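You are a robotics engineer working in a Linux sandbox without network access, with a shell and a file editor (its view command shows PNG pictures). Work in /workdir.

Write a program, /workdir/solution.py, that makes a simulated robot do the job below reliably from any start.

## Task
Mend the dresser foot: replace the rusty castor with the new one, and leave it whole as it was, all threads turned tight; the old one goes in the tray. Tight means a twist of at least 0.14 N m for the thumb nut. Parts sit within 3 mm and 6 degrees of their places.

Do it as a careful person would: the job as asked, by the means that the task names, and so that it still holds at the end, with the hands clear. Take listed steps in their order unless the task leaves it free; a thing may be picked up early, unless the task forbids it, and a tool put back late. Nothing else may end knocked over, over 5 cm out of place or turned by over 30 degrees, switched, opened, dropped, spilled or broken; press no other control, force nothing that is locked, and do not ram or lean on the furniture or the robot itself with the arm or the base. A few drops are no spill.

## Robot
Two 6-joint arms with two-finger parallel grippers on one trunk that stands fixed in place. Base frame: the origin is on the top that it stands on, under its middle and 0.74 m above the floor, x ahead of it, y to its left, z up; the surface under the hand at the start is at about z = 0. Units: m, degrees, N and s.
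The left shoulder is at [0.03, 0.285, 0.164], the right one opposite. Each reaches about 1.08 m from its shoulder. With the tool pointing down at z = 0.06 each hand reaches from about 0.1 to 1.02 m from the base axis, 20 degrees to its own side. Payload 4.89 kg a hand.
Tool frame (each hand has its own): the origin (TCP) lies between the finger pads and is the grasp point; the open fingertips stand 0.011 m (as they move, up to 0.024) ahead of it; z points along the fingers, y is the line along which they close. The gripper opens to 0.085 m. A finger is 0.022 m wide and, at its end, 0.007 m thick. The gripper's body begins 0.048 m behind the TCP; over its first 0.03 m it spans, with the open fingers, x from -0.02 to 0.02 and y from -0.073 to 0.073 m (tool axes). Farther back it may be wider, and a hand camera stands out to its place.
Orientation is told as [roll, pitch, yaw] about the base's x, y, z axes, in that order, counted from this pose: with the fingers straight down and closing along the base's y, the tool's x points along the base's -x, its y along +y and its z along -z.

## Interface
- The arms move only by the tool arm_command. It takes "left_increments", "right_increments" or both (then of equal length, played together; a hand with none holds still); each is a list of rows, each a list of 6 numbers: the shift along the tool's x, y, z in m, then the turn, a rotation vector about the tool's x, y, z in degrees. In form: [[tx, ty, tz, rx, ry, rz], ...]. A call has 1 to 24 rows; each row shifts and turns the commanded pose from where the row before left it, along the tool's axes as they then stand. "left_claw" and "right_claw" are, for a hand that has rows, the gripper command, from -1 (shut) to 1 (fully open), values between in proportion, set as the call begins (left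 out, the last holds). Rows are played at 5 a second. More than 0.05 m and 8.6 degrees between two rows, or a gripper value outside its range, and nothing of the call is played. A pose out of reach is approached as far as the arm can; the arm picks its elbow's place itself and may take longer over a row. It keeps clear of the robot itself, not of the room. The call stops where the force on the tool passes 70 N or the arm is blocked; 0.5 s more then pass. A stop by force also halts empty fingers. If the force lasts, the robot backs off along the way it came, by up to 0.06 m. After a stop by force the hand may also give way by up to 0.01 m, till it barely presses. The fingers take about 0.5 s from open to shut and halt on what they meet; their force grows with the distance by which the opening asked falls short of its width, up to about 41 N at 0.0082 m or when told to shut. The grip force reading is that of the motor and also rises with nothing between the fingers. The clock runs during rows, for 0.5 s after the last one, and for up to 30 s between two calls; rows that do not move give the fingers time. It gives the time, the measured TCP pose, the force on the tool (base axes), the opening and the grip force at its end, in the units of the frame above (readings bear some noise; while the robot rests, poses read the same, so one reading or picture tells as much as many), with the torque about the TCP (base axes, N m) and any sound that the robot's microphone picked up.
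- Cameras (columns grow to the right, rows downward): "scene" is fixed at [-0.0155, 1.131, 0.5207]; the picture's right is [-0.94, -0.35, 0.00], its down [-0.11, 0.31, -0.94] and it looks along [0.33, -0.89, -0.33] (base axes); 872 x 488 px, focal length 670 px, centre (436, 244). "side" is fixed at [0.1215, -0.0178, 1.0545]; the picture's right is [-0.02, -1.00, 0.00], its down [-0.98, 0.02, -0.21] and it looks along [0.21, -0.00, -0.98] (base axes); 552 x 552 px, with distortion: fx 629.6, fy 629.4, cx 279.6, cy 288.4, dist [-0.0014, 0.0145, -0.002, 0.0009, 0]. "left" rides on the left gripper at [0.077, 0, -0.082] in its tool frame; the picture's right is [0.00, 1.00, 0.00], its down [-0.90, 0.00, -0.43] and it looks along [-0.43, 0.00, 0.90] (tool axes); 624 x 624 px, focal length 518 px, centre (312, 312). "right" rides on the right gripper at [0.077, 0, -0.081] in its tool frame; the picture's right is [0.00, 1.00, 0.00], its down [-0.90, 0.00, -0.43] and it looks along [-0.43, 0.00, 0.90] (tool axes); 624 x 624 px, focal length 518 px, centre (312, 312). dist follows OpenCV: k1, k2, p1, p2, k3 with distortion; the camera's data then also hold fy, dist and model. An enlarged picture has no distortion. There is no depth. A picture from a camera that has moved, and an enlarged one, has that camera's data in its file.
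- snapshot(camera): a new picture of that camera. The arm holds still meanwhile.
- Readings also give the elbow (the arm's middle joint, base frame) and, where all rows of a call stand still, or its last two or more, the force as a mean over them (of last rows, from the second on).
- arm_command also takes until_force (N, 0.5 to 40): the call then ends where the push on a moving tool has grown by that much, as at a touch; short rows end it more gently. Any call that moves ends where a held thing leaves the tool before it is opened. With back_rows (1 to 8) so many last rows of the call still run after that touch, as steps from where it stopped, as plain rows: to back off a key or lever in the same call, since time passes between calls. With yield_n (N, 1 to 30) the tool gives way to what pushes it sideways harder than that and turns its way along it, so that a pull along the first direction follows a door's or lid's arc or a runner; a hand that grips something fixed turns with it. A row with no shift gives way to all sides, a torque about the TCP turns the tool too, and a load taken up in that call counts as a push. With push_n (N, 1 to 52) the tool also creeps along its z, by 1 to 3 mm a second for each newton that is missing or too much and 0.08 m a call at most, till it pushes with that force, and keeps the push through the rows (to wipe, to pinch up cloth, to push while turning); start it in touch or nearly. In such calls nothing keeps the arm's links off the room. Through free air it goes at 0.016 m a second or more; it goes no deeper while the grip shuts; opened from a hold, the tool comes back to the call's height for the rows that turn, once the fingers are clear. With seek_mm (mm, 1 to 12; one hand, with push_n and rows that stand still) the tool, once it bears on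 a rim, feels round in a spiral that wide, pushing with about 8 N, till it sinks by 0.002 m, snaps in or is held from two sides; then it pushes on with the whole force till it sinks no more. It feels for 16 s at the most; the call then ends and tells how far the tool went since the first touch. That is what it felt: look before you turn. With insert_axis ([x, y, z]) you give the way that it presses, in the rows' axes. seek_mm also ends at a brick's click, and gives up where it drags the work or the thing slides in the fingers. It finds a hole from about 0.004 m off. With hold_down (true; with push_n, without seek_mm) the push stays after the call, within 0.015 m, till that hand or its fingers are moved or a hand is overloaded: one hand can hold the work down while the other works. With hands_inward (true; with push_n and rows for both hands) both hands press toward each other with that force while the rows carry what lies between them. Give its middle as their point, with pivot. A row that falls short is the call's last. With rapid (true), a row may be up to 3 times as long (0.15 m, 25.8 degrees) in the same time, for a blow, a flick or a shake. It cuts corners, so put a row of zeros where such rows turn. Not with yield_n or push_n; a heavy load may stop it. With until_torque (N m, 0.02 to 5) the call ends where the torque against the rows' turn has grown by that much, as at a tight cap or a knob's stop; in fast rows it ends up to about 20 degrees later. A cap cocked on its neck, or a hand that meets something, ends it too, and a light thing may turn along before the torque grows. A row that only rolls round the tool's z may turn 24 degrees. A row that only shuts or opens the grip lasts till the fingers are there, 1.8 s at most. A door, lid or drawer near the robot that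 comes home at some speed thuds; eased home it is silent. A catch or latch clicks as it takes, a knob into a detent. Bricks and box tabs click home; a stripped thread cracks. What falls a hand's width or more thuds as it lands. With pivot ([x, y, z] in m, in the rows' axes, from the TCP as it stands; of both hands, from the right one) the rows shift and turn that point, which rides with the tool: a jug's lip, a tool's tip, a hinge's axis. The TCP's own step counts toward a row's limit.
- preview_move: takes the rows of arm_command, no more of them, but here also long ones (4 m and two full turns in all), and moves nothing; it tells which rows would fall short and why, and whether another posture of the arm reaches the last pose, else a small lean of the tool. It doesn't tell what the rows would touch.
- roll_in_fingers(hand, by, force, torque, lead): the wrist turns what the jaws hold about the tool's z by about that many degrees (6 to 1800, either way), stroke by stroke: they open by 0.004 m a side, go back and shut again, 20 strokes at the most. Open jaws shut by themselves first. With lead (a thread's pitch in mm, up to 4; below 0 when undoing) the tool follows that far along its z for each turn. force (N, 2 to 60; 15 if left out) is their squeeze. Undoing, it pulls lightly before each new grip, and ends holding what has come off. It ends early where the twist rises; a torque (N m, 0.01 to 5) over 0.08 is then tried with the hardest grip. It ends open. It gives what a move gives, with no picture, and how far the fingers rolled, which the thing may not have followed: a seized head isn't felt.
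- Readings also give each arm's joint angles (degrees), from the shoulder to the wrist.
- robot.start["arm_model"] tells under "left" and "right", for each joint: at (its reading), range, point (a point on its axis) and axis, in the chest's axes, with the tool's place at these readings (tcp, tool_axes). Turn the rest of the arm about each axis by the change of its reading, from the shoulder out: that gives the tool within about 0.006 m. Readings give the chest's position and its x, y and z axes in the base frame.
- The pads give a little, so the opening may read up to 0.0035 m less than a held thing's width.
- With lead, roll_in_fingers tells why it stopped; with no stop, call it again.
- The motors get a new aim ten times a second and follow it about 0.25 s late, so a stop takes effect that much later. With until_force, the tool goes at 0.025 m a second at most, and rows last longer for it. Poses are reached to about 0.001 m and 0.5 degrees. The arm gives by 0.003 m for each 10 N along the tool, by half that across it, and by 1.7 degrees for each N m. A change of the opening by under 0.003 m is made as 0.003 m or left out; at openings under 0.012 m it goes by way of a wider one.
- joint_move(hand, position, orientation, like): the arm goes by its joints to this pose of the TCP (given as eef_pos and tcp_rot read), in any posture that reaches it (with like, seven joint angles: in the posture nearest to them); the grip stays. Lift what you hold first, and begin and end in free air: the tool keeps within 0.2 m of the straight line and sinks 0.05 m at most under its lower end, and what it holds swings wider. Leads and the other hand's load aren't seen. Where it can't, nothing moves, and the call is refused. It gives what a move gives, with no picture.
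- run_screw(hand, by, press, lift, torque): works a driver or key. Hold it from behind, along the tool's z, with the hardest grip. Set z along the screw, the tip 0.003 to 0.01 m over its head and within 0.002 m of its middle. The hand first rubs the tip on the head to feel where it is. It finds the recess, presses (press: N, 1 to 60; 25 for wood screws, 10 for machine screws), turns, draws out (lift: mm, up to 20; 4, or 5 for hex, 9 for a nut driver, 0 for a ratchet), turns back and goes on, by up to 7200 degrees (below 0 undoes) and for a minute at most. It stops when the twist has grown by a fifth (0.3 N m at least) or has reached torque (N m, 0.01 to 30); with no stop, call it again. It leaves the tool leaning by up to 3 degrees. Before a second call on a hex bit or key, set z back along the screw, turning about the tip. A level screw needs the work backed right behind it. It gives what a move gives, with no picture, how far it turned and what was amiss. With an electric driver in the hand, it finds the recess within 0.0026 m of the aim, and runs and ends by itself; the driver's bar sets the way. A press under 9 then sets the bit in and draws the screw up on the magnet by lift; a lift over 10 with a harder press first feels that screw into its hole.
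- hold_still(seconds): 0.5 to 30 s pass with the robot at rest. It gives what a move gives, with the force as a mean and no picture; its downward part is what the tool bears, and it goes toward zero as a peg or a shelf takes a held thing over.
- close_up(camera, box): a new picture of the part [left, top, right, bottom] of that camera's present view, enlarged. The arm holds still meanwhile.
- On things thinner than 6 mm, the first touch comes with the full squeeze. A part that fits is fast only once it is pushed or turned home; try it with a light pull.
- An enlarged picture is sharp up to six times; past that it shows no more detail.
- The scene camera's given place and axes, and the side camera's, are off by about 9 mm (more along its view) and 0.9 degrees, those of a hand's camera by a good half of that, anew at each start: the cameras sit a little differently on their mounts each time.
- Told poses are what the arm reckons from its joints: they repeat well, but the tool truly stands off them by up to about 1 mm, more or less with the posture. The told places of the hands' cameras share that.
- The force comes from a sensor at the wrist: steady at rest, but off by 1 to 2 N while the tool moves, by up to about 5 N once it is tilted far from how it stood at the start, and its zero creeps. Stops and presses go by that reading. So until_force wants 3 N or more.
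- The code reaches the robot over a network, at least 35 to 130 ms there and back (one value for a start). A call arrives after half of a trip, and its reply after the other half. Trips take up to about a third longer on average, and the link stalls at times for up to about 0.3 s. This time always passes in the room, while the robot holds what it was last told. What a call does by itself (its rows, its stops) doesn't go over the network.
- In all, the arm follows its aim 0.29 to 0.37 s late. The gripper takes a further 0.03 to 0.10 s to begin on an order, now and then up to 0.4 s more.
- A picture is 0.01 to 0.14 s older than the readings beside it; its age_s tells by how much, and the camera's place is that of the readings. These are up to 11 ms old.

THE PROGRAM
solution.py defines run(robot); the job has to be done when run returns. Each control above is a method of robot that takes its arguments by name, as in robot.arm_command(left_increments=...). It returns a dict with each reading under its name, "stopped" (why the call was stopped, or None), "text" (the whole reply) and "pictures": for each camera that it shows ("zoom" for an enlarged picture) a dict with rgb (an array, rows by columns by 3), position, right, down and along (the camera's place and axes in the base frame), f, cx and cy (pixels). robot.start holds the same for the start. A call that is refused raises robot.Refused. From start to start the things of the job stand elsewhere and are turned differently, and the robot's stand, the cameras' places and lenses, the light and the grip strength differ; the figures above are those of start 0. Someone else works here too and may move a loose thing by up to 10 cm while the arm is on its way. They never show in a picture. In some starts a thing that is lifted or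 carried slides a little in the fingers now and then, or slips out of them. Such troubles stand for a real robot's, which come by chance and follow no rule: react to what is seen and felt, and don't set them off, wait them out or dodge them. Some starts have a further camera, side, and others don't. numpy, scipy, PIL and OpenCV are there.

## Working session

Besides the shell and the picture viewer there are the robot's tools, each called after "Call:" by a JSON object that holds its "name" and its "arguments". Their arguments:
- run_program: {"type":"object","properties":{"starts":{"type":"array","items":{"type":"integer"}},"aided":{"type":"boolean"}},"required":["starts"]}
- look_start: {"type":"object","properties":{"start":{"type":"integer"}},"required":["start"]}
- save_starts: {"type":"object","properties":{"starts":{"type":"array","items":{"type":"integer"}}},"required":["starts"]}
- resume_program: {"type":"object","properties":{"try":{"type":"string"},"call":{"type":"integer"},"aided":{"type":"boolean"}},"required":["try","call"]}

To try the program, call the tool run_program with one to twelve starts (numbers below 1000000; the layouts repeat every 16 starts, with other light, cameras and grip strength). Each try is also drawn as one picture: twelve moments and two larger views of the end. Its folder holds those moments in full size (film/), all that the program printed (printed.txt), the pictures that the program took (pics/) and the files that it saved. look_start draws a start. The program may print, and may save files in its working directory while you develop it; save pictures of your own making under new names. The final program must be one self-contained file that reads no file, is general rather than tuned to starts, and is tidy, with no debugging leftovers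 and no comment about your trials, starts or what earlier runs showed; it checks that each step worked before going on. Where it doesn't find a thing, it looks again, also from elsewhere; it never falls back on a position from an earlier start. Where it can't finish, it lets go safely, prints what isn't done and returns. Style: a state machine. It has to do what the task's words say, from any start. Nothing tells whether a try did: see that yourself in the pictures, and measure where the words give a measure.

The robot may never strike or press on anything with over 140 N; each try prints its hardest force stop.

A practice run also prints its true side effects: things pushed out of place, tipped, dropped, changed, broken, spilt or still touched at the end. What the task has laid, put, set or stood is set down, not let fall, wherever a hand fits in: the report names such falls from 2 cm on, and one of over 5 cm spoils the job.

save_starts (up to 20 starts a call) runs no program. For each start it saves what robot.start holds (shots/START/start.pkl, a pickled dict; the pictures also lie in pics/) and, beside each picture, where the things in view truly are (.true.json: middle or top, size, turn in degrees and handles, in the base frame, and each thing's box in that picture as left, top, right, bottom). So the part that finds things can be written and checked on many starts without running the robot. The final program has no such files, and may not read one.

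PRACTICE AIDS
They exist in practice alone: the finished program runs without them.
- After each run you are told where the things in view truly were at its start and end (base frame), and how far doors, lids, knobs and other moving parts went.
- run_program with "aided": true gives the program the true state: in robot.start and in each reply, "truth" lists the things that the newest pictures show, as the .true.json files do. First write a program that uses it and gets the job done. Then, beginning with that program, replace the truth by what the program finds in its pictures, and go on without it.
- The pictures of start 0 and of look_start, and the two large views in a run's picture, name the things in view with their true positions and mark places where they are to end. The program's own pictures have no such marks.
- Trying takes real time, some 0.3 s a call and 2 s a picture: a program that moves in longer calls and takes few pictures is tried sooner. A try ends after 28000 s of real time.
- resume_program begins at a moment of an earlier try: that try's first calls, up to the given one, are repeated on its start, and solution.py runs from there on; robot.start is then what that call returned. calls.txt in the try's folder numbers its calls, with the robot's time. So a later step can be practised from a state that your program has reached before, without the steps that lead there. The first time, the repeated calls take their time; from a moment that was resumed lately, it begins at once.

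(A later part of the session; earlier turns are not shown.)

Call:
{"name": "run_program", "arguments": {"starts": [1,2,4,5,6,7,8,10,11,12,13,15], "aided": true}}

```text
start 1: the program ran to its end; ended at 753 s after 458 calls; force stops 0; side effects: none; picture: runs/020_start1/film.png
truly, at the start (base frame, m): dresser foot middle [0.355, -0.047, 0.04], turned -83.0 degrees; new castor middle [0.266, -0.349, 0.014], turned 94.0 degrees; thumb nut middle [0.388, -0.052, 0.06], turned -83.0 degrees; thumb nut middle [0.299, -0.014, 0.06], turned -83.0 degrees; thumb nut middle [0.311, -0.11, 0.06], turned -83.0 degrees; rusty castor middle [0.347, -0.057, 0.054], turned -83.0 degrees; scrap tray top [0.259, 0.209, 0.013], turned -86.0 degrees; dresser foot leaflet middle [0.656, -0.059, 0.133], turned -87.0 degrees; rusty castor wheel middle [0.323, -0.06, 0.09], turned to -0.0 degrees (shut 0.0, open 360.0); rusty castor fork middle [0.332, -0.059, 0.067], turned to 0.0 degrees (shut 0.0, open 360.0); new castor wheel middle [0.29, -0.347, 0.05], turned to -0.0 degrees (shut 0.0, open 360.0); new castor fork middle [0.281, -0.348, 0.027], turned to -0.0 degrees (shut 0.0, open 360.0); castor work board middle [0.332, -0.031, 0.005], turned -86.0 degrees; tray middle [0.259, 0.209, 0.023], turned -86.0 degrees
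truly, at the end (base frame, m): dresser foot middle [0.353, -0.047, 0.04], turned -83.0 degrees; new castor middle [0.266, -0.349, 0.014], turned 94.0 degrees; thumb nut middle [0.415, -0.057, 0.061], turned -134.0 degrees; thumb nut middle [0.354, 0.002, 0.057], turned -48.0 degrees; thumb nut middle [0.358, -0.119, 0.057], turned 3.0 degrees; rusty castor middle [0.344, -0.057, 0.054], turned -83.0 degrees; scrap tray top [0.259, 0.209, 0.013], turned -86.0 degrees; rusty castor wheel middle [0.32, -0.06, 0.09], turned to -0.0 degrees (shut 0.0, open 360.0); rusty castor fork middle [0.329, -0.059, 0.067], turned to 0.0 degrees (shut 0.0, open 360.0); castor work board middle [0.332, -0.031, 0.005], turned -86.0 degrees; dresser foot leaflet middle [0.656, -0.059, 0.133], turned -87.0 degrees; new castor wheel middle [0.29, -0.347, 0.05], turned to -0.0 degrees (shut 0.0, open 360.0); tray middle [0.259, 0.209, 0.023], turned -86.0 degrees; new castor fork middle [0.281, -0.348, 0.027], turned to -0.0 degrees (shut 0.0, open 360.0)
truly, parts that move: rusty castor wheel turns from 0 (shut) to 360 (open) degrees: -0 at the start, -0 to -0 on the way, -0 at the end; rusty castor fork turns from 0 (shut) to 360 (open) degrees: 0 at the start, 0 to 0 on the way, 0 at the end; new castor wheel turns from 0 (shut) to 360 (open) degrees: -0 at the start, -0 to -0 on the way, -0 at the end; new castor fork turns from 0 (shut) to 360 (open) degrees: -0 at the start, -0 to -0 on the way, -0 at the end
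Trouble in fetch_nut: something is in the way.
Trouble in fetch_nut: something is in the way.
Trouble in fetch_nut: something is in the way.
Trouble in fetch_nut: something is in the way.
Trouble in fetch_nut: something is in the way.
Trouble in fetch_nut: something is in the way.
Not done: a nut is laid; a nut is stray; a nut is laid; the new castor is not on the foot; the old castor is not in the tray.

start 2: the program ran to its end; ended at 1435 s after 894 calls; force stops 0; side effects: none; picture: runs/020_start2/film.png
truly, at the start (base frame, m): dresser foot middle [0.341, -0.002, 0.04], turned -88.0 degrees; new castor middle [0.196, -0.285, 0.014], turned 107.0 degrees; thumb nut middle [0.373, -0.009, 0.06], turned -88.0 degrees; thumb nut middle [0.288, 0.036, 0.06], turned -88.0 degrees; thumb nut middle [0.291, -0.061, 0.06], turned -88.0 degrees; rusty castor middle [0.331, -0.011, 0.054], turned -88.0 degrees; scrap tray top [0.286, 0.234, 0.013], turned -91.0 degrees; dresser foot leaflet middle [0.628, 0.033, 0.133], turned -90.0 degrees; rusty castor wheel middle [0.307, -0.012, 0.09], turned to -0.0 degrees (shut 0.0, open 360.0); rusty castor fork middle [0.316, -0.012, 0.067], turned to 0.0 degrees (shut 0.0, open 360.0); new castor wheel middle [0.219, -0.278, 0.05], turned to -0.0 degrees (shut 0.0, open 360.0); castor work board middle [0.339, -0.012, 0.005], turned -91.0 degrees; new castor fork middle [0.21, -0.281, 0.027], turned to 0.0 degrees (shut 0.0, open 360.0); tray middle [0.286, 0.234, 0.023], turned -91.0 degrees
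truly, at the end (base frame, m): dresser foot middle [0.341, -0.001, 0.04], turned -88.0 degrees; new castor middle [0.196, -0.286, 0.014], turned 107.0 degrees; thumb nut middle [0.387, -0.058, 0.057], turned 69.0 degrees; thumb nut middle [0.345, 0.048, 0.057], turned -35.0 degrees; thumb nut middle [0.339, -0.071, 0.057], turned 48.0 degrees; rusty castor middle [0.331, -0.01, 0.054], turned -88.0 degrees; scrap tray top [0.287, 0.234, 0.013], turned -91.0 degrees; rusty castor wheel middle [0.307, -0.011, 0.09], turned to 0.0 degrees (shut 0.0, open 360.0); rusty castor fork middle [0.316, -0.011, 0.067], turned to 0.0 degrees (shut 0.0, open 360.0); castor work board middle [0.339, -0.012, 0.005], turned -91.0 degrees; dresser foot leaflet middle [0.628, 0.033, 0.133], turned -90.0 degrees; tray middle [0.287, 0.234, 0.023], turned -91.0 degrees; new castor wheel middle [0.219, -0.279, 0.05], turned to 0.0 degrees (shut 0.0, open 360.0); new castor fork middle [0.21, -0.281, 0.027], turned to 0.0 degrees (shut 0.0, open 360.0)
truly, parts that move: rusty castor wheel turns from 0 (shut) to 360 (open) degrees: -0 at the start, -0 to -0 on the way, 0 at the end; rusty castor fork turns from 0 (shut) to 360 (open) degrees: 0 at the start, 0 to 0 on the way, 0 at the end; new castor wheel turns from 0 (shut) to 360 (open) degrees: -0 at the start, -0 to -0 on the way, 0 at the end; new castor fork turns from 0 (shut) to 360 (open) degrees: 0 at the start, 0 to 0 on the way, 0 at the end
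Trouble in fetch_nut: something is in the way.
Trouble in fetch_nut: something is in the way.

start 4: the program ran to its end; ended at 1057 s after 613 calls; force stops 0; side effects: none; picture: runs/020_start4/film.png
truly, at the start (base frame, m): dresser foot middle [0.405, 0.126, 0.04], turned -80.0 degrees; new castor middle [0.231, -0.137, 0.014], turned -82.0 degrees; thumb nut middle [0.438, 0.122, 0.06], turned -80.0 degrees; thumb nut middle [0.347, 0.155, 0.06], turned -80.0 degrees; thumb nut middle [0.364, 0.06, 0.06], turned -80.0 degrees; rusty castor middle [0.396, 0.115, 0.054], turned -80.0 degrees; scrap tray top [0.269, 0.361, 0.013], turned -85.0 degrees; dresser foot leaflet middle [0.67, 0.083, 0.133], turned -90.0 degrees; rusty castor wheel middle [0.373, 0.111, 0.09], turned to -0.0 degrees (shut 0.0, open 360.0); rusty castor fork middle [0.382, 0.112, 0.067], turned to 0.0 degrees (shut 0.0, open 360.0); castor work board middle [0.345, 0.122, 0.005], turned -85.0 degrees; tray middle [0.269, 0.361, 0.023], turned -85.0 degrees; new castor wheel middle [0.207, -0.141, 0.05], turned to 0.0 degrees (shut 0.0, open 360.0)
truly, at the end (base frame, m): dresser foot middle [0.402, 0.125, 0.04], turned -80.0 degrees; new castor middle [0.231, -0.137, 0.014], turned -82.0 degrees; thumb nut middle [0.456, 0.074, 0.057], turned -36.0 degrees; thumb nut middle [0.4, 0.174, 0.057], turned 168.0 degrees; thumb nut middle [0.411, 0.054, 0.057], turned -8.0 degrees; rusty castor middle [0.394, 0.115, 0.054], turned -80.0 degrees; scrap tray top [0.269, 0.361, 0.013], turned -85.0 degrees; rusty castor wheel middle [0.37, 0.112, 0.09], turned to -1.3 degrees (shut 0.0, open 360.0); rusty castor fork middle [0.379, 0.113, 0.067], turned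 to -5.5 degrees (shut 0.0, open 360.0); castor work board middle [0.345, 0.122, 0.005], turned -85.0 degrees; dresser foot leaflet middle [0.67, 0.083, 0.133], turned -90.0 degrees; tray middle [0.269, 0.361, 0.023], turned -85.0 degrees; new castor wheel middle [0.207, -0.141, 0.05], turned to 0.0 degrees (shut 0.0, open 360.0); new castor fork middle [0.216, -0.14, 0.027], turned to -0.0 degrees (shut 0.0, open 360.0)
truly, parts that move: rusty castor wheel turns from 0 (shut) to 360 (open) degrees: -0 at the start, -1.4 to -0 on the way, -1.3 at the end; rusty castor fork turns from 0 (shut) to 360 (open) degrees: 0 at the start, -5.5 to 0 on the way, -5.5 at the end; new castor wheel turns from 0 (shut) to 360 (open) degrees: 0 at the start, 0 to 0 on the way, 0 at the end; new castor fork turns from 0 (shut) to 360 (open) degrees: -0 at the start, -0 to -0 on the way, -0 at the end

start 5: the program ran to its end; ended at 1189 s after 724 calls; force stops 0; side effects: none; picture: runs/020_start5/film.png
truly, at the start (base frame, m): dresser foot middle [0.35, 0.027, 0.04], turned -86.0 degrees; new castor middle [0.209, -0.25, 0.014], turned 170.0 degrees; thumb nut middle [0.383, 0.02, 0.06], turned -86.0 degrees; thumb nut middle [0.295, 0.063, 0.06], turned -86.0 degrees; thumb nut middle [0.302, -0.034, 0.06], turned -86.0 degrees; rusty castor middle [0.341, 0.018, 0.054], turned -86.0 degrees; scrap tray top [0.28, 0.264, 0.013], turned -90.0 degrees; dresser foot leaflet middle [0.662, 0.003, 0.133], turned -91.0 degrees; rusty castor wheel middle [0.317, 0.016, 0.09], turned to -0.0 degrees (shut 0.0, open 360.0); rusty castor fork middle [0.326, 0.016, 0.067], turned to 0.0 degrees (shut 0.0, open 360.0); tray middle [0.28, 0.264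, 0.023], turned -90.0 degrees; castor work board middle [0.334, 0.018, 0.005], turned -90.0 degrees; new castor wheel middle [0.213, -0.226, 0.05], turned to -0.0 degrees (shut 0.0, open 360.0); new castor fork middle [0.212, -0.235, 0.027], turned to 0.0 degrees (shut 0.0, open 360.0)
truly, at the end (base frame, m): dresser foot middle [0.35, 0.027, 0.04], turned -86.0 degrees; new castor middle [0.209, -0.25, 0.014], turned 170.0 degrees; thumb nut middle [0.397, -0.029, 0.057], turned -110.0 degrees; thumb nut middle [0.354, 0.076, 0.057], turned 167.0 degrees; thumb nut middle [0.349, -0.046, 0.057], turned 84.0 degrees; rusty castor middle [0.34, 0.018, 0.054], turned -86.0 degrees; scrap tray top [0.28, 0.263, 0.013], turned -90.0 degrees; rusty castor wheel middle [0.316, 0.017, 0.09], turned to -2.3 degrees (shut 0.0, open 360.0); rusty castor fork middle [0.325, 0.017, 0.067], turned to 0.0 degrees (shut 0.0, open 360.0); castor work board middle [0.334, 0.018, 0.005], turned -90.0 degrees; dresser foot leaflet middle [0.662, 0.003, 0.133], turned -91.0 degrees; new castor wheel middle [0.214, -0.227, 0.05], turned to 0.0 degrees (shut 0.0, open 360.0); tray middle [0.28, 0.263, 0.023], turned -90.0 degrees; new castor fork middle [0.212, -0.236, 0.027], turned to 0.0 degrees (shut 0.0, open 360.0)
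truly, parts that move: rusty castor wheel turns from 0 (shut) to 360 (open) degrees: -0 at the start, -2.3 to -0 on the way, -2.3 at the end; rusty castor fork turns from 0 (shut) to 360 (open) degrees: 0 at the start, 0 to 0.1 on the way, 0 at the end; new castor wheel turns from 0 (shut) to 360 (open) degrees: -0 at the start, -0 to -0 on the way, 0 at the end; new castor fork turns from 0 (shut) to 360 (open) degrees: 0 at the start, 0 to 0 on the way, 0 at the end

start 6: the program ran to its end; ended at 952 s after 588 calls; force stops 0; side effects: none; picture: runs/020_start6/film.png
truly, at the start (base frame, m): dresser foot middle [0.324, -0.046, 0.04], turned -74.0 degrees; new castor middle [0.263, -0.314, 0.014], turned -68.0 degrees; thumb nut middle [0.357, -0.046, 0.06], turned -74.0 degrees; thumb nut middle [0.263, -0.023, 0.06], turned -74.0 degrees; thumb nut middle [0.29, -0.116, 0.06], turned -74.0 degrees; rusty castor middle [0.317, -0.058, 0.054], turned -74.0 degrees; scrap tray top [0.26, 0.203, 0.013], turned -88.0 degrees; dresser foot leaflet middle [0.659, -0.118, 0.133], turned -91.0 degrees; rusty castor wheel middle [0.294, -0.065, 0.09], turned to -0.0 degrees (shut 0.0, open 360.0); rusty castor fork middle [0.303, -0.062, 0.067], turned to 0.0 degrees (shut 0.0, open 360.0); tray middle [0.26, 0.203, 0.023], turned -88.0 degrees; castor work board middle [0.325, -0.04, 0.005], turned -88.0 degrees
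truly, at the end (base frame, m): dresser foot middle [0.323, -0.046, 0.04], turned -73.0 degrees; new castor middle [0.263, -0.314, 0.014], turned -68.0 degrees; thumb nut middle [0.381, -0.091, 0.057], turned -116.0 degrees; thumb nut middle [0.344, -0.158, 0.021], turned -34.0 degrees; thumb nut middle [0.339, -0.116, 0.057], turned 82.0 degrees; rusty castor middle [0.316, -0.057, 0.054], turned -73.0 degrees; scrap tray top [0.261, 0.203, 0.013], turned -88.0 degrees; rusty castor wheel middle [0.293, -0.063, 0.09], turned to -1.1 degrees (shut 0.0, open 360.0); rusty castor fork middle [0.302, -0.061, 0.067], turned to -4.0 degrees (shut 0.0, open 360.0); castor work board middle [0.326, -0.04, 0.005], turned -88.0 degrees; new castor wheel middle [0.241, -0.323, 0.05], turned to 0.0 degrees (shut 0.0, open 360.0); new castor fork middle [0.249, -0.32, 0.027], turned to 0.0 degrees (shut 0.0, open 360.0); dresser foot leaflet middle [0.659, -0.118, 0.133], turned -91.0 degrees; tray middle [0.261, 0.203, 0.023], turned -88.0 degrees
truly, parts that move: rusty castor wheel turns from 0 (shut) to 360 (open) degrees: -0 at the start, -1.1 to -0 on the way, -1.1 at the end; rusty castor fork turns from 0 (shut) to 360 (open) degrees: 0 at the start, -4 to 0 on the way, -4 at the end; new castor wheel turns from 0 (shut) to 360 (open) degrees: -0 at the start, -0 to -0 on the way, 0 at the end; new castor fork turns from 0 (shut) to 360 (open) degrees: -0 at the start, -0 to -0 on the way, 0 at the end
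Trouble in tip_over: there is nothing between the fingers.
Trouble in fetch_nut: there is nothing between the fingers.
Trouble in tip_over: there is nothing between the fingers.
Trouble in fetch_nut: something is in the way.
Trouble in fetch_nut: something is in the way.
Trouble in fetch_nut: something is in the way.
Trouble in fetch_nut: something is in the way.
Trouble in fetch_nut: something is in the way.
Trouble in fetch_nut: something is in the way.
Not done: a nut is stray; a nut is laid; a nut is laid; the new castor is not on the foot; the old castor is not in the tray.

start 7: the program ran to its end; ended at 743 s after 434 calls; force stops 0; side effects: none; picture: runs/020_start7/film.png
truly, at the start (base frame, m): dresser foot middle [0.339, 0.004, 0.04], turned -83.0 degrees; new castor middle [0.19, -0.235, 0.014], turned 106.0 degrees; thumb nut middle [0.372, -0.001, 0.06], turned -83.0 degrees; thumb nut middle [0.283, 0.037, 0.06], turned -83.0 degrees; thumb nut middle [0.294, -0.059, 0.06], turned -83.0 degrees; rusty castor middle [0.33, -0.006, 0.054], turned -83.0 degrees; scrap tray top [0.275, 0.243, 0.013], turned -90.0 degrees; dresser foot leaflet middle [0.619, -0.033, 0.133], turned -90.0 degrees; rusty castor wheel middle [0.306, -0.009, 0.09], turned to -0.0 degrees (shut 0.0, open 360.0); rusty castor fork middle [0.315, -0.008, 0.067], turned to 0.0 degrees (shut 0.0, open 360.0); tray middle [0.275, 0.243, 0.023], turned -90.0 degrees; castor work board middle [0.332, -0.002, 0.005], turned -90.0 degrees; new castor wheel middle [0.213, -0.229, 0.05], turned to -0.0 degrees (shut 0.0, open 360.0); new castor fork middle [0.204, -0.231, 0.027], turned to -0.0 degrees (shut 0.0, open 360.0)
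truly, at the end (base frame, m): dresser foot middle [0.338, 0.003, 0.04], turned -83.0 degrees; new castor middle [0.19, -0.236, 0.014], turned 106.0 degrees; thumb nut middle [0.388, -0.051, 0.057], turned 172.0 degrees; thumb nut middle [0.319, 0.067, 0.061], turned -121.0 degrees; thumb nut middle [0.341, -0.07, 0.057], turned -53.0 degrees; rusty castor middle [0.328, -0.007, 0.054], turned -83.0 degrees; scrap tray top [0.275, 0.243, 0.013], turned -90.0 degrees; rusty castor wheel middle [0.304, -0.009, 0.09], turned to 0.0 degrees (shut 0.0, open 360.0); rusty castor fork middle [0.313, -0.008, 0.067], turned to -0.0 degrees (shut 0.0, open 360.0); castor work board middle [0.332, -0.002, 0.005], turned -90.0 degrees; tray middle [0.275, 0.243, 0.023], turned -90.0 degrees; dresser foot leaflet middle [0.619, -0.033, 0.133], turned -90.0 degrees; new castor wheel middle [0.213, -0.229, 0.05], turned to -0.0 degrees (shut 0.0, open 360.0); new castor fork middle [0.204, -0.232, 0.027], turned to -0.0 degrees (shut 0.0, open 360.0)
truly, parts that move: rusty castor wheel turns from 0 (shut) to 360 (open) degrees: -0 at the start, -0 to -0 on the way, 0 at the end; rusty castor fork turns from 0 (shut) to 360 (open) degrees: 0 at the start, 0 to 0 on the way, -0 at the end; new castor wheel turns from 0 (shut) to 360 (open) degrees: -0 at the start, -0 to -0 on the way, -0 at the end; new castor fork turns from 0 (shut) to 360 (open) degrees: -0 at the start, -0 to -0 on the way, -0 at the end
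Trouble in fetch_nut: something is in the way.
Trouble in fetch_nut: something is in the way.
Trouble in fetch_nut: something is in the way.
Trouble in fetch_nut: something is in the way.
Trouble in fetch_nut: something is in the way.
Trouble in fetch_nut: something is in the way.
Not done: a nut is stray; a nut is laid; a nut is laid; the new castor is not on the foot; the old castor is not in the tray.

start 8: the program ran to its end; ended at 936 s after 549 calls; force stops 0; side effects: none; picture: runs/020_start8/film.png
truly, at the start (base frame, m): dresser foot middle [0.396, -0.021, 0.04], turned -96.0 degrees; new castor middle [0.219, -0.249, 0.014], turned 61.0 degrees; thumb nut middle [0.427, -0.034, 0.06], turned -96.0 degrees; thumb nut middle [0.349, 0.024, 0.06], turned -96.0 degrees; thumb nut middle [0.338, -0.072, 0.06], turned -96.0 degrees; rusty castor middle [0.385, -0.029, 0.054], turned -96.0 degrees; scrap tray top [0.293, 0.229, 0.013], turned -90.0 degrees; dresser foot leaflet middle [0.638, 0.043, 0.133], turned -89.0 degrees; rusty castor wheel middle [0.361, -0.026, 0.09], turned to -0.0 degrees (shut 0.0, open 360.0); rusty castor fork middle [0.37, -0.027, 0.067], turned to 0.0 degrees (shut 0.0, open 360.0); new castor wheel middle [0.24, -0.261, 0.05], turned to -0.0 degrees (shut 0.0, open 360.0); tray middle [0.293, 0.229, 0.023], turned -90.0 degrees; castor work board middle [0.346, -0.017, 0.005], turned -90.0 degrees; new castor fork middle [0.232, -0.256, 0.027], turned to 0.0 degrees (shut 0.0, open 360.0)
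truly, at the end (base frame, m): dresser foot middle [0.395, -0.022, 0.04], turned -96.0 degrees; new castor middle [0.219, -0.25, 0.014], turned 61.0 degrees; thumb nut middle [0.433, -0.085, 0.057], turned -100.0 degrees; thumb nut middle [0.407, 0.026, 0.057], turned -59.0 degrees; thumb nut middle [0.384, -0.092, 0.057], turned 81.0 degrees; rusty castor middle [0.384, -0.029, 0.054], turned -96.0 degrees; scrap tray top [0.293, 0.228, 0.013], turned -90.0 degrees; rusty castor wheel middle [0.36, -0.027, 0.09], turned to -0.4 degrees (shut 0.0, open 360.0); rusty castor fork middle [0.369, -0.028, 0.067], turned to 0.0 degrees (shut 0.0, open 360.0); castor work board middle [0.346, -0.017, 0.005], turned -90.0 degrees; dresser foot leaflet middle [0.638, 0.043, 0.133], turned -89.0 degrees; new castor wheel middle [0.24, -0.261, 0.05], turned to -0.0 degrees (shut 0.0, open 360.0); new castor fork middle [0.232, -0.257, 0.027], turned to 0.0 degrees (shut 0.0, open 360.0); tray middle [0.293, 0.228, 0.023], turned -90.0 degrees
truly, parts that move: rusty castor wheel turns from 0 (shut) to 360 (open) degrees: -0 at the start, -0.4 to -0 on the way, -0.4 at the end; rusty castor fork turns from 0 (shut) to 360 (open) degrees: 0 at the start, 0 to 0 on the way, 0 at the end; new castor wheel turns from 0 (shut) to 360 (open) degrees: -0 at the start, -0 to -0 on the way, -0 at the end; new castor fork turns from 0 (shut) to 360 (open) degrees: 0 at the start, 0 to 0 on the way, 0 at the end

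start 10: the program ran to its end; ended at 1001 s after 600 calls; force stops 0; side effects: none; picture: runs/020_start10/film.png
truly, at the start (base frame, m): dresser foot middle [0.278, -0.001, 0.04], turned -84.0 degrees; new castor middle [0.203, -0.272, 0.014], turned 107.0 degrees; thumb nut middle [0.31, -0.007, 0.06], turned -84.0 degrees; thumb nut middle [0.222, 0.032, 0.06], turned -84.0 degrees; thumb nut middle [0.232, -0.064, 0.06], turned -84.0 degrees; rusty castor middle [0.269, -0.011, 0.054], turned -84.0 degrees; scrap tray top [0.271, 0.248, 0.013], turned -90.0 degrees; dresser foot leaflet middle [0.612, -0.065, 0.133], turned -90.0 degrees
truly, at the end (base frame, m): dresser foot middle [0.276, -0.002, 0.04], turned -84.0 degrees; new castor middle [0.203, -0.273, 0.014], turned 107.0 degrees; thumb nut middle [0.325, -0.057, 0.057], turned -81.0 degrees; thumb nut middle [0.277, 0.047, 0.057], turned -19.0 degrees; thumb nut middle [0.279, -0.074, 0.057], turned 25.0 degrees; rusty castor middle [0.267, -0.012, 0.054], turned -84.0 degrees; scrap tray top [0.271, 0.247, 0.013], turned -90.0 degrees; rusty castor wheel middle [0.243, -0.014, 0.09], turned to -0.0 degrees (shut 0.0, open 360.0); rusty castor fork middle [0.252, -0.013, 0.067], turned to 0.0 degrees (shut 0.0, open 360.0); castor work board middle [0.325, 0.002, 0.005], turned -90.0 degrees; new castor wheel middle [0.226, -0.266, 0.05], turned to -0.0 degrees (shut 0.0, open 360.0); new castor fork middle [0.217, -0.268, 0.027], turned to 0.0 degrees (shut 0.0, open 360.0); tray middle [0.271, 0.247, 0.023], turned -90.0 degrees; dresser foot leaflet middle [0.612, -0.065, 0.133], turned -90.0 degrees
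truly, parts that move: rusty castor wheel turns from 0 (shut) to 360 (open) degrees: -0 at the start, -0 to -0 on the way, -0 at the end; rusty castor fork turns from 0 (shut) to 360 (open) degrees: 0 at the start, 0 to 0 on the way, 0 at the end; new castor wheel turns from 0 (shut) to 360 (open) degrees: 0 at the start, 0 to 0 on the way, -0 at the end; new castor fork turns from 0 (shut) to 360 (open) degrees: 0 at the start, 0 to 0 on the way, 0 at the end

start 11: the program ran to its end; ended at 898 s after 525 calls; force stops 0; side effects: none; picture: runs/020_start11/film.png
truly, at the start (base frame, m): dresser foot middle [0.314, 0.075, 0.04], turned -101.0 degrees; new castor middle [0.199, -0.195, 0.014], turned 119.0 degrees; thumb nut middle [0.344, 0.061, 0.06], turned -101.0 degrees; thumb nut middle [0.271, 0.124, 0.06], turned -101.0 degrees; thumb nut middle [0.253, 0.029, 0.06], turned -101.0 degrees; rusty castor middle [0.303, 0.068, 0.054], turned -101.0 degrees; scrap tray top [0.254, 0.332, 0.013], turned -91.0 degrees; dresser foot leaflet middle [0.637, 0.189, 0.133], turned -89.0 degrees; tray middle [0.254, 0.332, 0.023], turned -91.0 degrees
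truly, at the end (base frame, m): dresser foot middle [0.314, 0.077, 0.04], turned -101.0 degrees; new castor middle [0.2, -0.195, 0.014], turned 119.0 degrees; thumb nut middle [0.347, 0.011, 0.057], turned -79.0 degrees; thumb nut middle [0.329, 0.125, 0.057], turned -98.0 degrees; thumb nut middle [0.3, 0.011, 0.057], turned 82.0 degrees; rusty castor middle [0.303, 0.071, 0.054], turned -101.0 degrees; scrap tray top [0.254, 0.332, 0.013], turned -91.0 degrees; rusty castor wheel middle [0.279, 0.076, 0.09], turned to 3.7 degrees (shut 0.0, open 360.0); rusty castor fork middle [0.288, 0.074, 0.067], turned to -5.7 degrees (shut 0.0, open 360.0); castor work board middle [0.305, 0.086, 0.005], turned -91.0 degrees; new castor wheel middle [0.221, -0.183, 0.05], turned to 0.0 degrees (shut 0.0, open 360.0); tray middle [0.254, 0.332, 0.023], turned -91.0 degrees; dresser foot leaflet middle [0.637, 0.189, 0.133], turned -89.0 degrees; new castor fork middle [0.213, -0.188, 0.027], turned to -0.0 degrees (shut 0.0, open 360.0)
truly, parts that move: rusty castor wheel turns from 0 (shut) to 360 (open) degrees: -0 at the start, -0 to 3.7 on the way, 3.7 at the end; rusty castor fork turns from 0 (shut) to 360 (open) degrees: 0 at the start, -5.7 to 0 on the way, -5.7 at the end; new castor wheel turns from 0 (shut) to 360 (open) degrees: -0 at the start, -0 to -0 on the way, 0 at the end; new castor fork turns from 0 (shut) to 360 (open) degrees: 0 at the start, 0 to 0 on the way, -0 at the end

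start 12: the program ran to its end; ended at 1022 s after 567 calls; force stops 0; side effects: none; picture: runs/020_start12/film.png
truly, at the start (base frame, m): dresser foot middle [0.377, -0.005, 0.04], turned -88.0 degrees; new castor middle [0.225, -0.303, 0.014], turned 124.0 degrees; thumb nut middle [0.409, -0.013, 0.06], turned -88.0 degrees; thumb nut middle [0.323, 0.032, 0.06], turned -88.0 degrees; thumb nut middle [0.327, -0.065, 0.06], turned -88.0 degrees; rusty castor middle [0.367, -0.015, 0.054], turned -88.0 degrees; scrap tray top [0.302, 0.242, 0.013], turned -94.0 degrees; new castor wheel middle [0.245, -0.29, 0.05], turned to -0.0 degrees (shut 0.0, open 360.0); new castor fork middle [0.238, -0.295, 0.027], turned to -0.0 degrees (shut 0.0, open 360.0); dresser foot leaflet middle [0.652, -0.038, 0.133], turned -90.0 degrees; rusty castor wheel middle [0.343, -0.016, 0.09], turned to -0.0 degrees (shut 0.0, open 360.0); rusty castor fork middle [0.352, -0.015, 0.067], turned to 0.0 degrees (shut 0.0, open 360.0); castor work board middle [0.339, -0.006, 0.005], turned -94.0 degrees
truly, at the end (base frame, m): dresser foot middle [0.376, -0.005, 0.04], turned -88.0 degrees; new castor middle [0.225, -0.303, 0.014], turned 124.0 degrees; thumb nut middle [0.421, -0.063, 0.057], turned -26.0 degrees; thumb nut middle [0.382, 0.044, 0.057], turned -53.0 degrees; thumb nut middle [0.373, -0.077, 0.057], turned -52.0 degrees; rusty castor middle [0.366, -0.014, 0.054], turned -88.0 degrees; scrap tray top [0.302, 0.242, 0.013], turned -94.0 degrees; rusty castor wheel middle [0.342, -0.015, 0.09], turned to -0.0 degrees (shut 0.0, open 360.0); rusty castor fork middle [0.351, -0.015, 0.067], turned to 0.0 degrees (shut 0.0, open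 360.0); castor work board middle [0.339, -0.006, 0.005], turned -94.0 degrees; dresser foot leaflet middle [0.652, -0.038, 0.133], turned -90.0 degrees; tray middle [0.302, 0.242, 0.023], turned -94.0 degrees; new castor wheel middle [0.245, -0.29, 0.05], turned to -0.0 degrees (shut 0.0, open 360.0); new castor fork middle [0.238, -0.295, 0.027], turned to -0.0 degrees (shut 0.0, open 360.0)
truly, parts that move: new castor wheel turns from 0 (shut) to 360 (open) degrees: -0 at the start, -0 to -0 on the way, -0 at the end; new castor fork turns from 0 (shut) to 360 (open) degrees: -0 at the start, -0 to -0 on the way, -0 at the end; rusty castor wheel turns from 0 (shut) to 360 (open) degrees: -0 at the start, -0 to -0 on the way, -0 at the end; rusty castor fork turns from 0 (shut) to 360 (open) degrees: 0 at the start, 0 to 0 on the way, 0 at the end
Trouble in fetch_nut: there is nothing between the fingers.
Trouble in fetch_nut: there is nothing between the fingers.

start 13: the program ran to its end; ended at 1018 s after 607 calls; force stops 0; side effects: none; picture: runs/020_start13/film.png
truly, at the start (base frame, m): dresser foot middle [0.395, 0.033, 0.04], turned -96.0 degrees; new castor middle [0.208, -0.185, 0.014], turned 70.0 degrees; thumb nut middle [0.426, 0.021, 0.06], turned -96.0 degrees; thumb nut middle [0.347, 0.078, 0.06], turned -96.0 degrees; thumb nut middle [0.337, -0.019, 0.06], turned -96.0 degrees; rusty castor middle [0.384, 0.026, 0.054], turned -96.0 degrees; scrap tray top [0.309, 0.285, 0.013], turned -91.0 degrees; dresser foot leaflet middle [0.655, 0.044, 0.133], turned -90.0 degrees; rusty castor wheel middle [0.36, 0.028, 0.09], turned to -0.0 degrees (shut 0.0, open 360.0); rusty castor fork middle [0.369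, 0.027, 0.067], turned to 0.0 degrees (shut 0.0, open 360.0); new castor wheel middle [0.23, -0.193, 0.05], turned to -0.0 degrees (shut 0.0, open 360.0); castor work board middle [0.359, 0.039, 0.005], turned -91.0 degrees; new castor fork middle [0.222, -0.19, 0.027], turned to -0.0 degrees (shut 0.0, open 360.0); tray middle [0.309, 0.285, 0.023], turned -91.0 degrees
truly, at the end (base frame, m): dresser foot middle [0.394, 0.035, 0.04], turned -96.0 degrees; new castor middle [0.208, -0.185, 0.014], turned 70.0 degrees; thumb nut middle [0.432, -0.026, 0.057], turned 131.0 degrees; thumb nut middle [0.406, 0.083, 0.057], turned -8.0 degrees; thumb nut middle [0.382, -0.037, 0.057], turned 37.0 degrees; rusty castor middle [0.384, 0.026, 0.054], turned -96.0 degrees; scrap tray top [0.309, 0.285, 0.013], turned -91.0 degrees; rusty castor wheel middle [0.36, 0.029, 0.09], turned to 0.0 degrees (shut 0.0, open 360.0); rusty castor fork middle [0.369, 0.028, 0.067], turned to 0.0 degrees (shut 0.0, open 360.0); castor work board middle [0.359, 0.039, 0.005], turned -91.0 degrees; dresser foot leaflet middle [0.655, 0.044, 0.133], turned -90.0 degrees; new castor wheel middle [0.231, -0.193, 0.05], turned to 0.0 degrees (shut 0.0, open 360.0); new castor fork middle [0.222, -0.19, 0.027], turned to -0.0 degrees (shut 0.0, open 360.0); tray middle [0.309, 0.285, 0.023], turned -91.0 degrees
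truly, parts that move: rusty castor wheel turns from 0 (shut) to 360 (open) degrees: -0 at the start, -0 to -0 on the way, 0 at the end; rusty castor fork turns from 0 (shut) to 360 (open) degrees: 0 at the start, 0 to 0 on the way, 0 at the end; new castor wheel turns from 0 (shut) to 360 (open) degrees: -0 at the start, -0 to -0 on the way, 0 at the end; new castor fork turns from 0 (shut) to 360 (open) degrees: -0 at the start, -0 to -0 on the way, -0 at the end

start 15: the program ran to its end; ended at 999 s after 604 calls; force stops 0; side effects: none; picture: runs/020_start15/film.png
truly, at the start (base frame, m): dresser foot middle [0.426, 0.095, 0.04], turned -92.0 degrees; new castor middle [0.287, -0.086, 0.014], turned -9.0 degrees; thumb nut middle [0.457, 0.085, 0.06], turned -92.0 degrees; thumb nut middle [0.375, 0.136, 0.06], turned -92.0 degrees; thumb nut middle [0.372, 0.04, 0.06], turned -92.0 degrees; rusty castor middle [0.415, 0.087, 0.054], turned -92.0 degrees; scrap tray top [0.314, 0.344, 0.013], turned -92.0 degrees; rusty castor wheel middle [0.391, 0.087, 0.09], turned to -0.0 degrees (shut 0.0, open 360.0); dresser foot leaflet middle [0.668, 0.128, 0.133], turned -91.0 degrees; rusty castor fork middle [0.401, 0.087, 0.067], turned to 0.0 degrees (shut 0.0, open 360.0); tray middle [0.314, 0.344, 0.023], turned -92.0 degrees; new castor wheel middle [0.283, -0.109, 0.05], turned to 0.0 degrees (shut 0.0, open 360.0); new castor fork middle [0.285, -0.1, 0.027], turned to 0.0 degrees (shut 0.0, open 360.0); castor work board middle [0.361, 0.097, 0.005], turned -92.0 degrees
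truly, at the end (base frame, m): dresser foot middle [0.424, 0.095, 0.04], turned -92.0 degrees; new castor middle [0.287, -0.086, 0.014], turned -9.0 degrees; thumb nut middle [0.467, 0.033, 0.057], turned 78.0 degrees; thumb nut middle [0.431, 0.143, 0.057], turned -115.0 degrees; thumb nut middle [0.416, 0.023, 0.057], turned 84.0 degrees; rusty castor middle [0.413, 0.086, 0.054], turned -92.0 degrees; scrap tray top [0.314, 0.344, 0.013], turned -92.0 degrees; rusty castor wheel middle [0.389, 0.087, 0.09], turned to 0.0 degrees (shut 0.0, open 360.0); rusty castor fork middle [0.398, 0.087, 0.067], turned to 0.1 degrees (shut 0.0, open 360.0); castor work board middle [0.361, 0.097, 0.005], turned -92.0 degrees; dresser foot leaflet middle [0.668, 0.128, 0.133], turned -91.0 degrees; new castor wheel middle [0.283, -0.109, 0.05], turned to -0.0 degrees (shut 0.0, open 360.0); new castor fork middle [0.285, -0.101, 0.027], turned to 0.0 degrees (shut 0.0, open 360.0); tray middle [0.314, 0.344, 0.023], turned -92.0 degrees
truly, parts that move: rusty castor wheel turns from 0 (shut) to 360 (open) degrees: -0 at the start, -0 to -0 on the way, 0 at the end; rusty castor fork turns from 0 (shut) to 360 (open) degrees: 0 at the start, 0 to 0.1 on the way, 0.1 at the end; new castor wheel turns from 0 (shut) to 360 (open) degrees: 0 at the start, 0 to 0 on the way, -0 at the end; new castor fork turns from 0 (shut) to 360 (open) degrees: 0 at the start, 0 to 0 on the way, 0 at the end
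```

```bash
cd /workdir && python3 /tmp/s20.py 020 1 2 4 5 6 7 8 10 11 12 13 15
```

```text
== 1 
@248 |#260 (-22,-77) 180 r3[-10,0,o0>62] |#284 (5,-79) 0 r3[0,0,o0>64] 
@313 |#325 (-8,-71) 0 r3[0,0,o0>64] 
@352 |#364 (82,-6) 90/128 r-4.9[0,12,o7>0] !in the way |#381 (82,-6) 90/128 r-4.9[0,12,o7>0] !in the way |#398 (83,-5) 90/128 r-5.2[0,12,o7>0] !in the way |#415 (83,-6) 90/128 r-5.3[0,12,o7>0] !in the way |#432 (83,-6) 90/128 r-5.3[0,12,o7>0] !in the way |#451 (83,-5) 90/128 r-5.2[0,12,o7>0] !in the way
== 2 
@253 |#265 (91,-14) 90/-1 r-1[0,-12,o7>62] !in the way |#282 (91,-14) 90/-1 r-1[0,-12,o7>62] !in the way |#301 (91,-15) 90/-7 r-0.5[0,12,o7>62] |#327 (-51,-75) 0 r3[0,0,o0>64] 
@359 |#371 (16,-48) 0 TRUE15 r3[0,0,o0>64] 
@400 |#412 (32,-39) 90/172 r3[0,12,o4>0] |#438 (-46,-75) 90/-31 r3[-10,-12,o0>62] |#461 (-49,-74) 0 r3[0,0,o0>64] 
@491 |#503 (-3,-109) 0 r3[0,0,o0>64] 
@533 |#545 (9,67) 90/-2 r3[0,0,o0>0] |#567 (-46,-74) 90/-31 r3[0,0,o0>0] |#589 (-45,-74) 90/-31 r3[0,0,o0>0] |#611 (-46,-74) 90/-31 r3[0,0,o0>0] |#633 (-46,-74) 90/-31 r3[0,0,o0>0] |#658 (-46,-74) 90/-31 r3[0,0,o0>0] |#682 (-46,-74) 90/-31 r3[0,0,o0>0] |#707 (-46,-74) 90/-31 r3[0,0,o0>0] |#731 (-45,-74) 90/-31 r3[0,0,o0>0] |#755 (-46,-74) 90/-31 r3[0,0,o0>0] |#777 (-45,-73) 90/-31 r3[0,0,o0>0] |#801 (-46,-74) 90/-31 r3[0,0,o0>0] |#823 (-45,-74) 90/-31 r3[0,0,o0>0] |#847 (-46,-75) 90/-31 r3[-10,-12,o0>62] |#873 (-47,-72) 0 r3[0,0,o0>64] 
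END [(57, 0), (57, 0), (57, 0)]
== 4 
@251 |#263 (52,-82) 180 r3[-10,0,o0>62] |#285 (8,-79) 0 r3[0,0,o0>64] 
@315 |#327 (-6,-149) 50/-140 r3[0,0,o0>64] |#350 (-48,-74) 0 r3[0,0,o0>64] 
@380 |#392 (46,49) 180 r3[-20,0,o0>62] |#416 (-45,-69) 90/64 r3[-10,0,o0>62] |#440 (-50,-77) 0 r3[0,0,o0>64] 
@469 |#481 (6,-74) 0 r3[0,0,o0>64] 
@510 |#522 (9,76) 180 r3[0,0,o4>62] |#547 (-44,-62) 180 TRUE171 r3[-10,0,o0>62] |#570 (-52,-71) 90/64 r3[-10,0,o0>62] |#595 (-50,-76) 0 r3[0,0,o0>64] 
END [(57, 0), (57, 0), (57, 0)]
== 5 
@248 |#260 (6,-28) 90/105 r3[-10,0,o7>62] |#285 (19,-69) 0 r3[0,0,o0>64] 
@315 |#327 (66,-104) 90/15 r3[0,0,o7>0] |#349 (-46,-75) 90/-34 r3[0,0,o0>0] |#372 (-44,-73) 90/-33 r3[0,0,o0>0] |#396 (-45,-74) 90/-33 r3[0,0,o0>0] |#422 (-44,-73) 90/-33 r3[0,0,o0>0] |#444 (-46,-74) 90/-34 r3[0,0,o0>0] |#468 (-46,-74) 90/-34 r3[0,0,o0>0] |#492 (-46,-73) 90/-34 r3[0,0,o0>0] |#518 (-46,-75) 90/-34 r3[-10,-12,o0>62] |#541 (-50,-74) 0 r3[0,0,o0>64] 
@574 |#586 (27,-54) 0 r3[0,0,o0>64] 
@615 |#627 (30,-28) 180 r3[-10,12,o0>62] |#652 (21,-63) 90/56 r3[-10,0,o0>62] |#676 (19,-66) 0 
@690 |#702 (39,-88) 90/-113 r3[-20,0,o0>62] 
END [(57, 0), (57, 0), (57, 0)]
== 6 
@252 |#264 (-18,-124) 50/-136 r3[-20,0,o0>64] |#290 (-47,-69) 0 r3[0,0,o0>64] 
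@322 |#334 (53,-116) 0 r3[0,0,o0>64] !between the fingers |#375 (4,54) 50/63 r3[0,0,o0>64] |#401 (-46,-70) 0 r3[0,0,o0>64] !between the fingers |#421 (-19,-28) 0 r4[0,12,o4>64] |#447 (27,61) 0 r3[0,0,o0>64] !between the fingers 
@491 |#503 (16,-102) 90/38 r-7.9[0,12,o7>0] !in the way |#520 (15,-102) 90/38 r-7.4[0,12,o7>0] !in the way |#537 (15,-102) 90/38 r-7.9[0,12,o7>0] !in the way |#552 (14,-102) 90/38 r-7[0,12,o7>0] !in the way |#567 (15,-102) 90/38 r-7.2[0,12,o7>0] !in the way |#582 (14,-102) 90/38 r-7[0,12,o7>0] !in the way
== 7 
@248 |#260 (70,-107) 0 r3[-10,0,o0>64] 
@291 |#303 (35,-109) 0 r3[0,0,o0>64] 
@333 |#345 (10,76) 90/143 r-2.8[0,12,o-7>0] !in the way |#362 (10,76) 90/143 r-2.8[0,12,o-7>0] !in the way |#379 (10,76) 90/143 r-2.8[0,12,o-7>0] !in the way |#396 (11,77) 90/143 r-3.5[0,12,o-7>0] !in the way |#411 (10,76) 90/143 r-3[0,12,o-7>0] !in the way |#428 (10,76) 90/143 r-3[0,12,o-7>0] !in the way
== 8 
@255 |#267 (20,-64) 50/85 r3[0,0,o0>64] 
@298 |#310 (83,-26) 90/-64 r-2.4[0,0,o7>0] |#333 (-45,-76) 90/-23 r3[-10,-12,o0>62] |#356 (-49,-74) 0 r3[0,0,o0>64] 
@384 |#396 (-17,-133) 50/-13 r3[0,-12,o0>64] 
@427 |#439 (67,-19) 0 TRUE13 r3[0,0,o0>64] 
@467 |#479 (77,-10) 90/-79 r3[0,0,o0>0] |#505 (-46,-75) 90/-24 r3[-20,-12,o7>62] |#531 (-48,-76) 0 r3[0,0,o0>64] 
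END [(57, 0), (57, 0), (57, 0)]
== 10 
@248 |#260 (7,56) 50/144 r3[0,0,o0>0] |#282 (-46,-74) 90/-35 r3[0,0,o0>0] |#306 (-45,-74) 90/-35 r3[0,0,o0>0] |#332 (-46,-74) 90/-35 r3[0,0,o0>0] |#354 (-46,-75) 90/-35 r3[-10,-12,o0>62] |#381 (-48,-76) 0 r3[0,0,o0>64] 
@410 |#422 (20,-112) 0 r3[0,0,o0>64] 
@455 |#467 (59,-31) 90/-105 r3[-20,-12,o0>62] |#492 (-48,-72) 0 r3[0,0,o0>64] 
@523 |#535 (16,-112) 0 r3[0,0,o0>64] 
@567 |#579 (79,-23) 0 r3[0,0,o0>64] 
END [(57, 0), (57, 0), (57, 0)]
== 11 
@252 |#264 (34,65) 180 r3[-20,0,o0>62] |#289 (-51,-71) 90/90 r3[-20,0,o0>62] |#315 (-48,-72) 0 r3[0,0,o0>64] 
@345 |#358 (27,-159) 90/-19 r3[-20,0,o0>62] |#383 (-48,-75) 0 r3[0,0,o0>64] 
@412 |#424 (56,-105) 0 r3[0,-12,o4>64] 
@452 |#464 (25,-113) 0 r3[0,0,o0>64] 
@494 |#506 (32,-36) 0 TRUE17 r3[0,0,o0>64] 
END [(57, 0), (57, 0), (57, 0)]
== 12 
@249 |#261 (19,-62) 50/-91 r3[0,0,o0>64] 
@290 |#302 (70,-26) 0 r3[0,0,o0>64] 
@330 |#342 (62,-15) 0 TRUE21 r3[-10,12,o4>64] |#367 (73,-49) 0 r3[0,0,o0>64] 
@399 |#411 (80,-71) 180 r3[-10,-12,o0>62] !between the fingers |#434 (-137,-19) 180 r6[-20,0,o0>62] |#460 (-47,-70) 90/73 r3[-20,0,o0>62] !between the fingers |#478 (-46,-70) 90/83 r6[0,0,o0>62] |#502 (-48,-75) 0 r3[0,0,o0>64] 
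@535 |#547 (20,-112) 0 r3[0,0,o0>64] 
END [(57, 0), (57, 0), (57, 0)]
== 13 
@251 |#263 (14,57) 90/-34 r3[0,0,o0>0] |#287 (-44,-73) 90/-24 r3[0,0,o0>0] |#311 (-46,-74) 90/-24 r3[-10,0,o7>62] |#337 (-49,-75) 0 r3[0,0,o0>64] 
@368 |#380 (79,-46) 90/-14 r3[0,0,o4>62] |#405 (-51,-75) 0 r3[0,0,o0>64] 
@436 |#448 (50,-158) 90/-44 r3[-20,0,o0>62] |#477 (-50,-74) 0 r3[0,0,o0>64] 
@509 |#521 (-11,-62) 90/-119 r3[0,0,o0>0] |#546 (17,-61) 90/155 r3[-20,0,o0>62] 
@575 |#587 (59,20) 0 r3[-20,12,o0>64] 
END [(57, 0), (57, 0), (57, 0)]
== 15 
@247 |#259 (62,-25) 50/-128 r3[0,0,o-4>64] |#283 (-48,-73) 0 r3[0,0,o0>64] 
@313 |#325 (-8,46) 90/141 r3[-20,-12,o4>62] |#349 (-49,-75) 0 r3[0,0,o0>64] 
@380 |#392 (4,72) 180 r3[-10,0,o0>62] |#419 (-52,-124) 180 r3[-20,0,o0>62] |#447 (-48,-71) 90/76 r3[-20,0,o0>62] |#472 (-49,-72) 0 r3[0,0,o0>64] 
@502 |#514 (59,-53) 0 r3[0,0,o0>64] 
@546 |#558 (44,-56) 90/-63 r3[0,0,o4>0] |#583 (23,-63) 90/-28 r3[-20,0,o0>62] 
END [(57, 0), (57, 0), (57, 0)]
```

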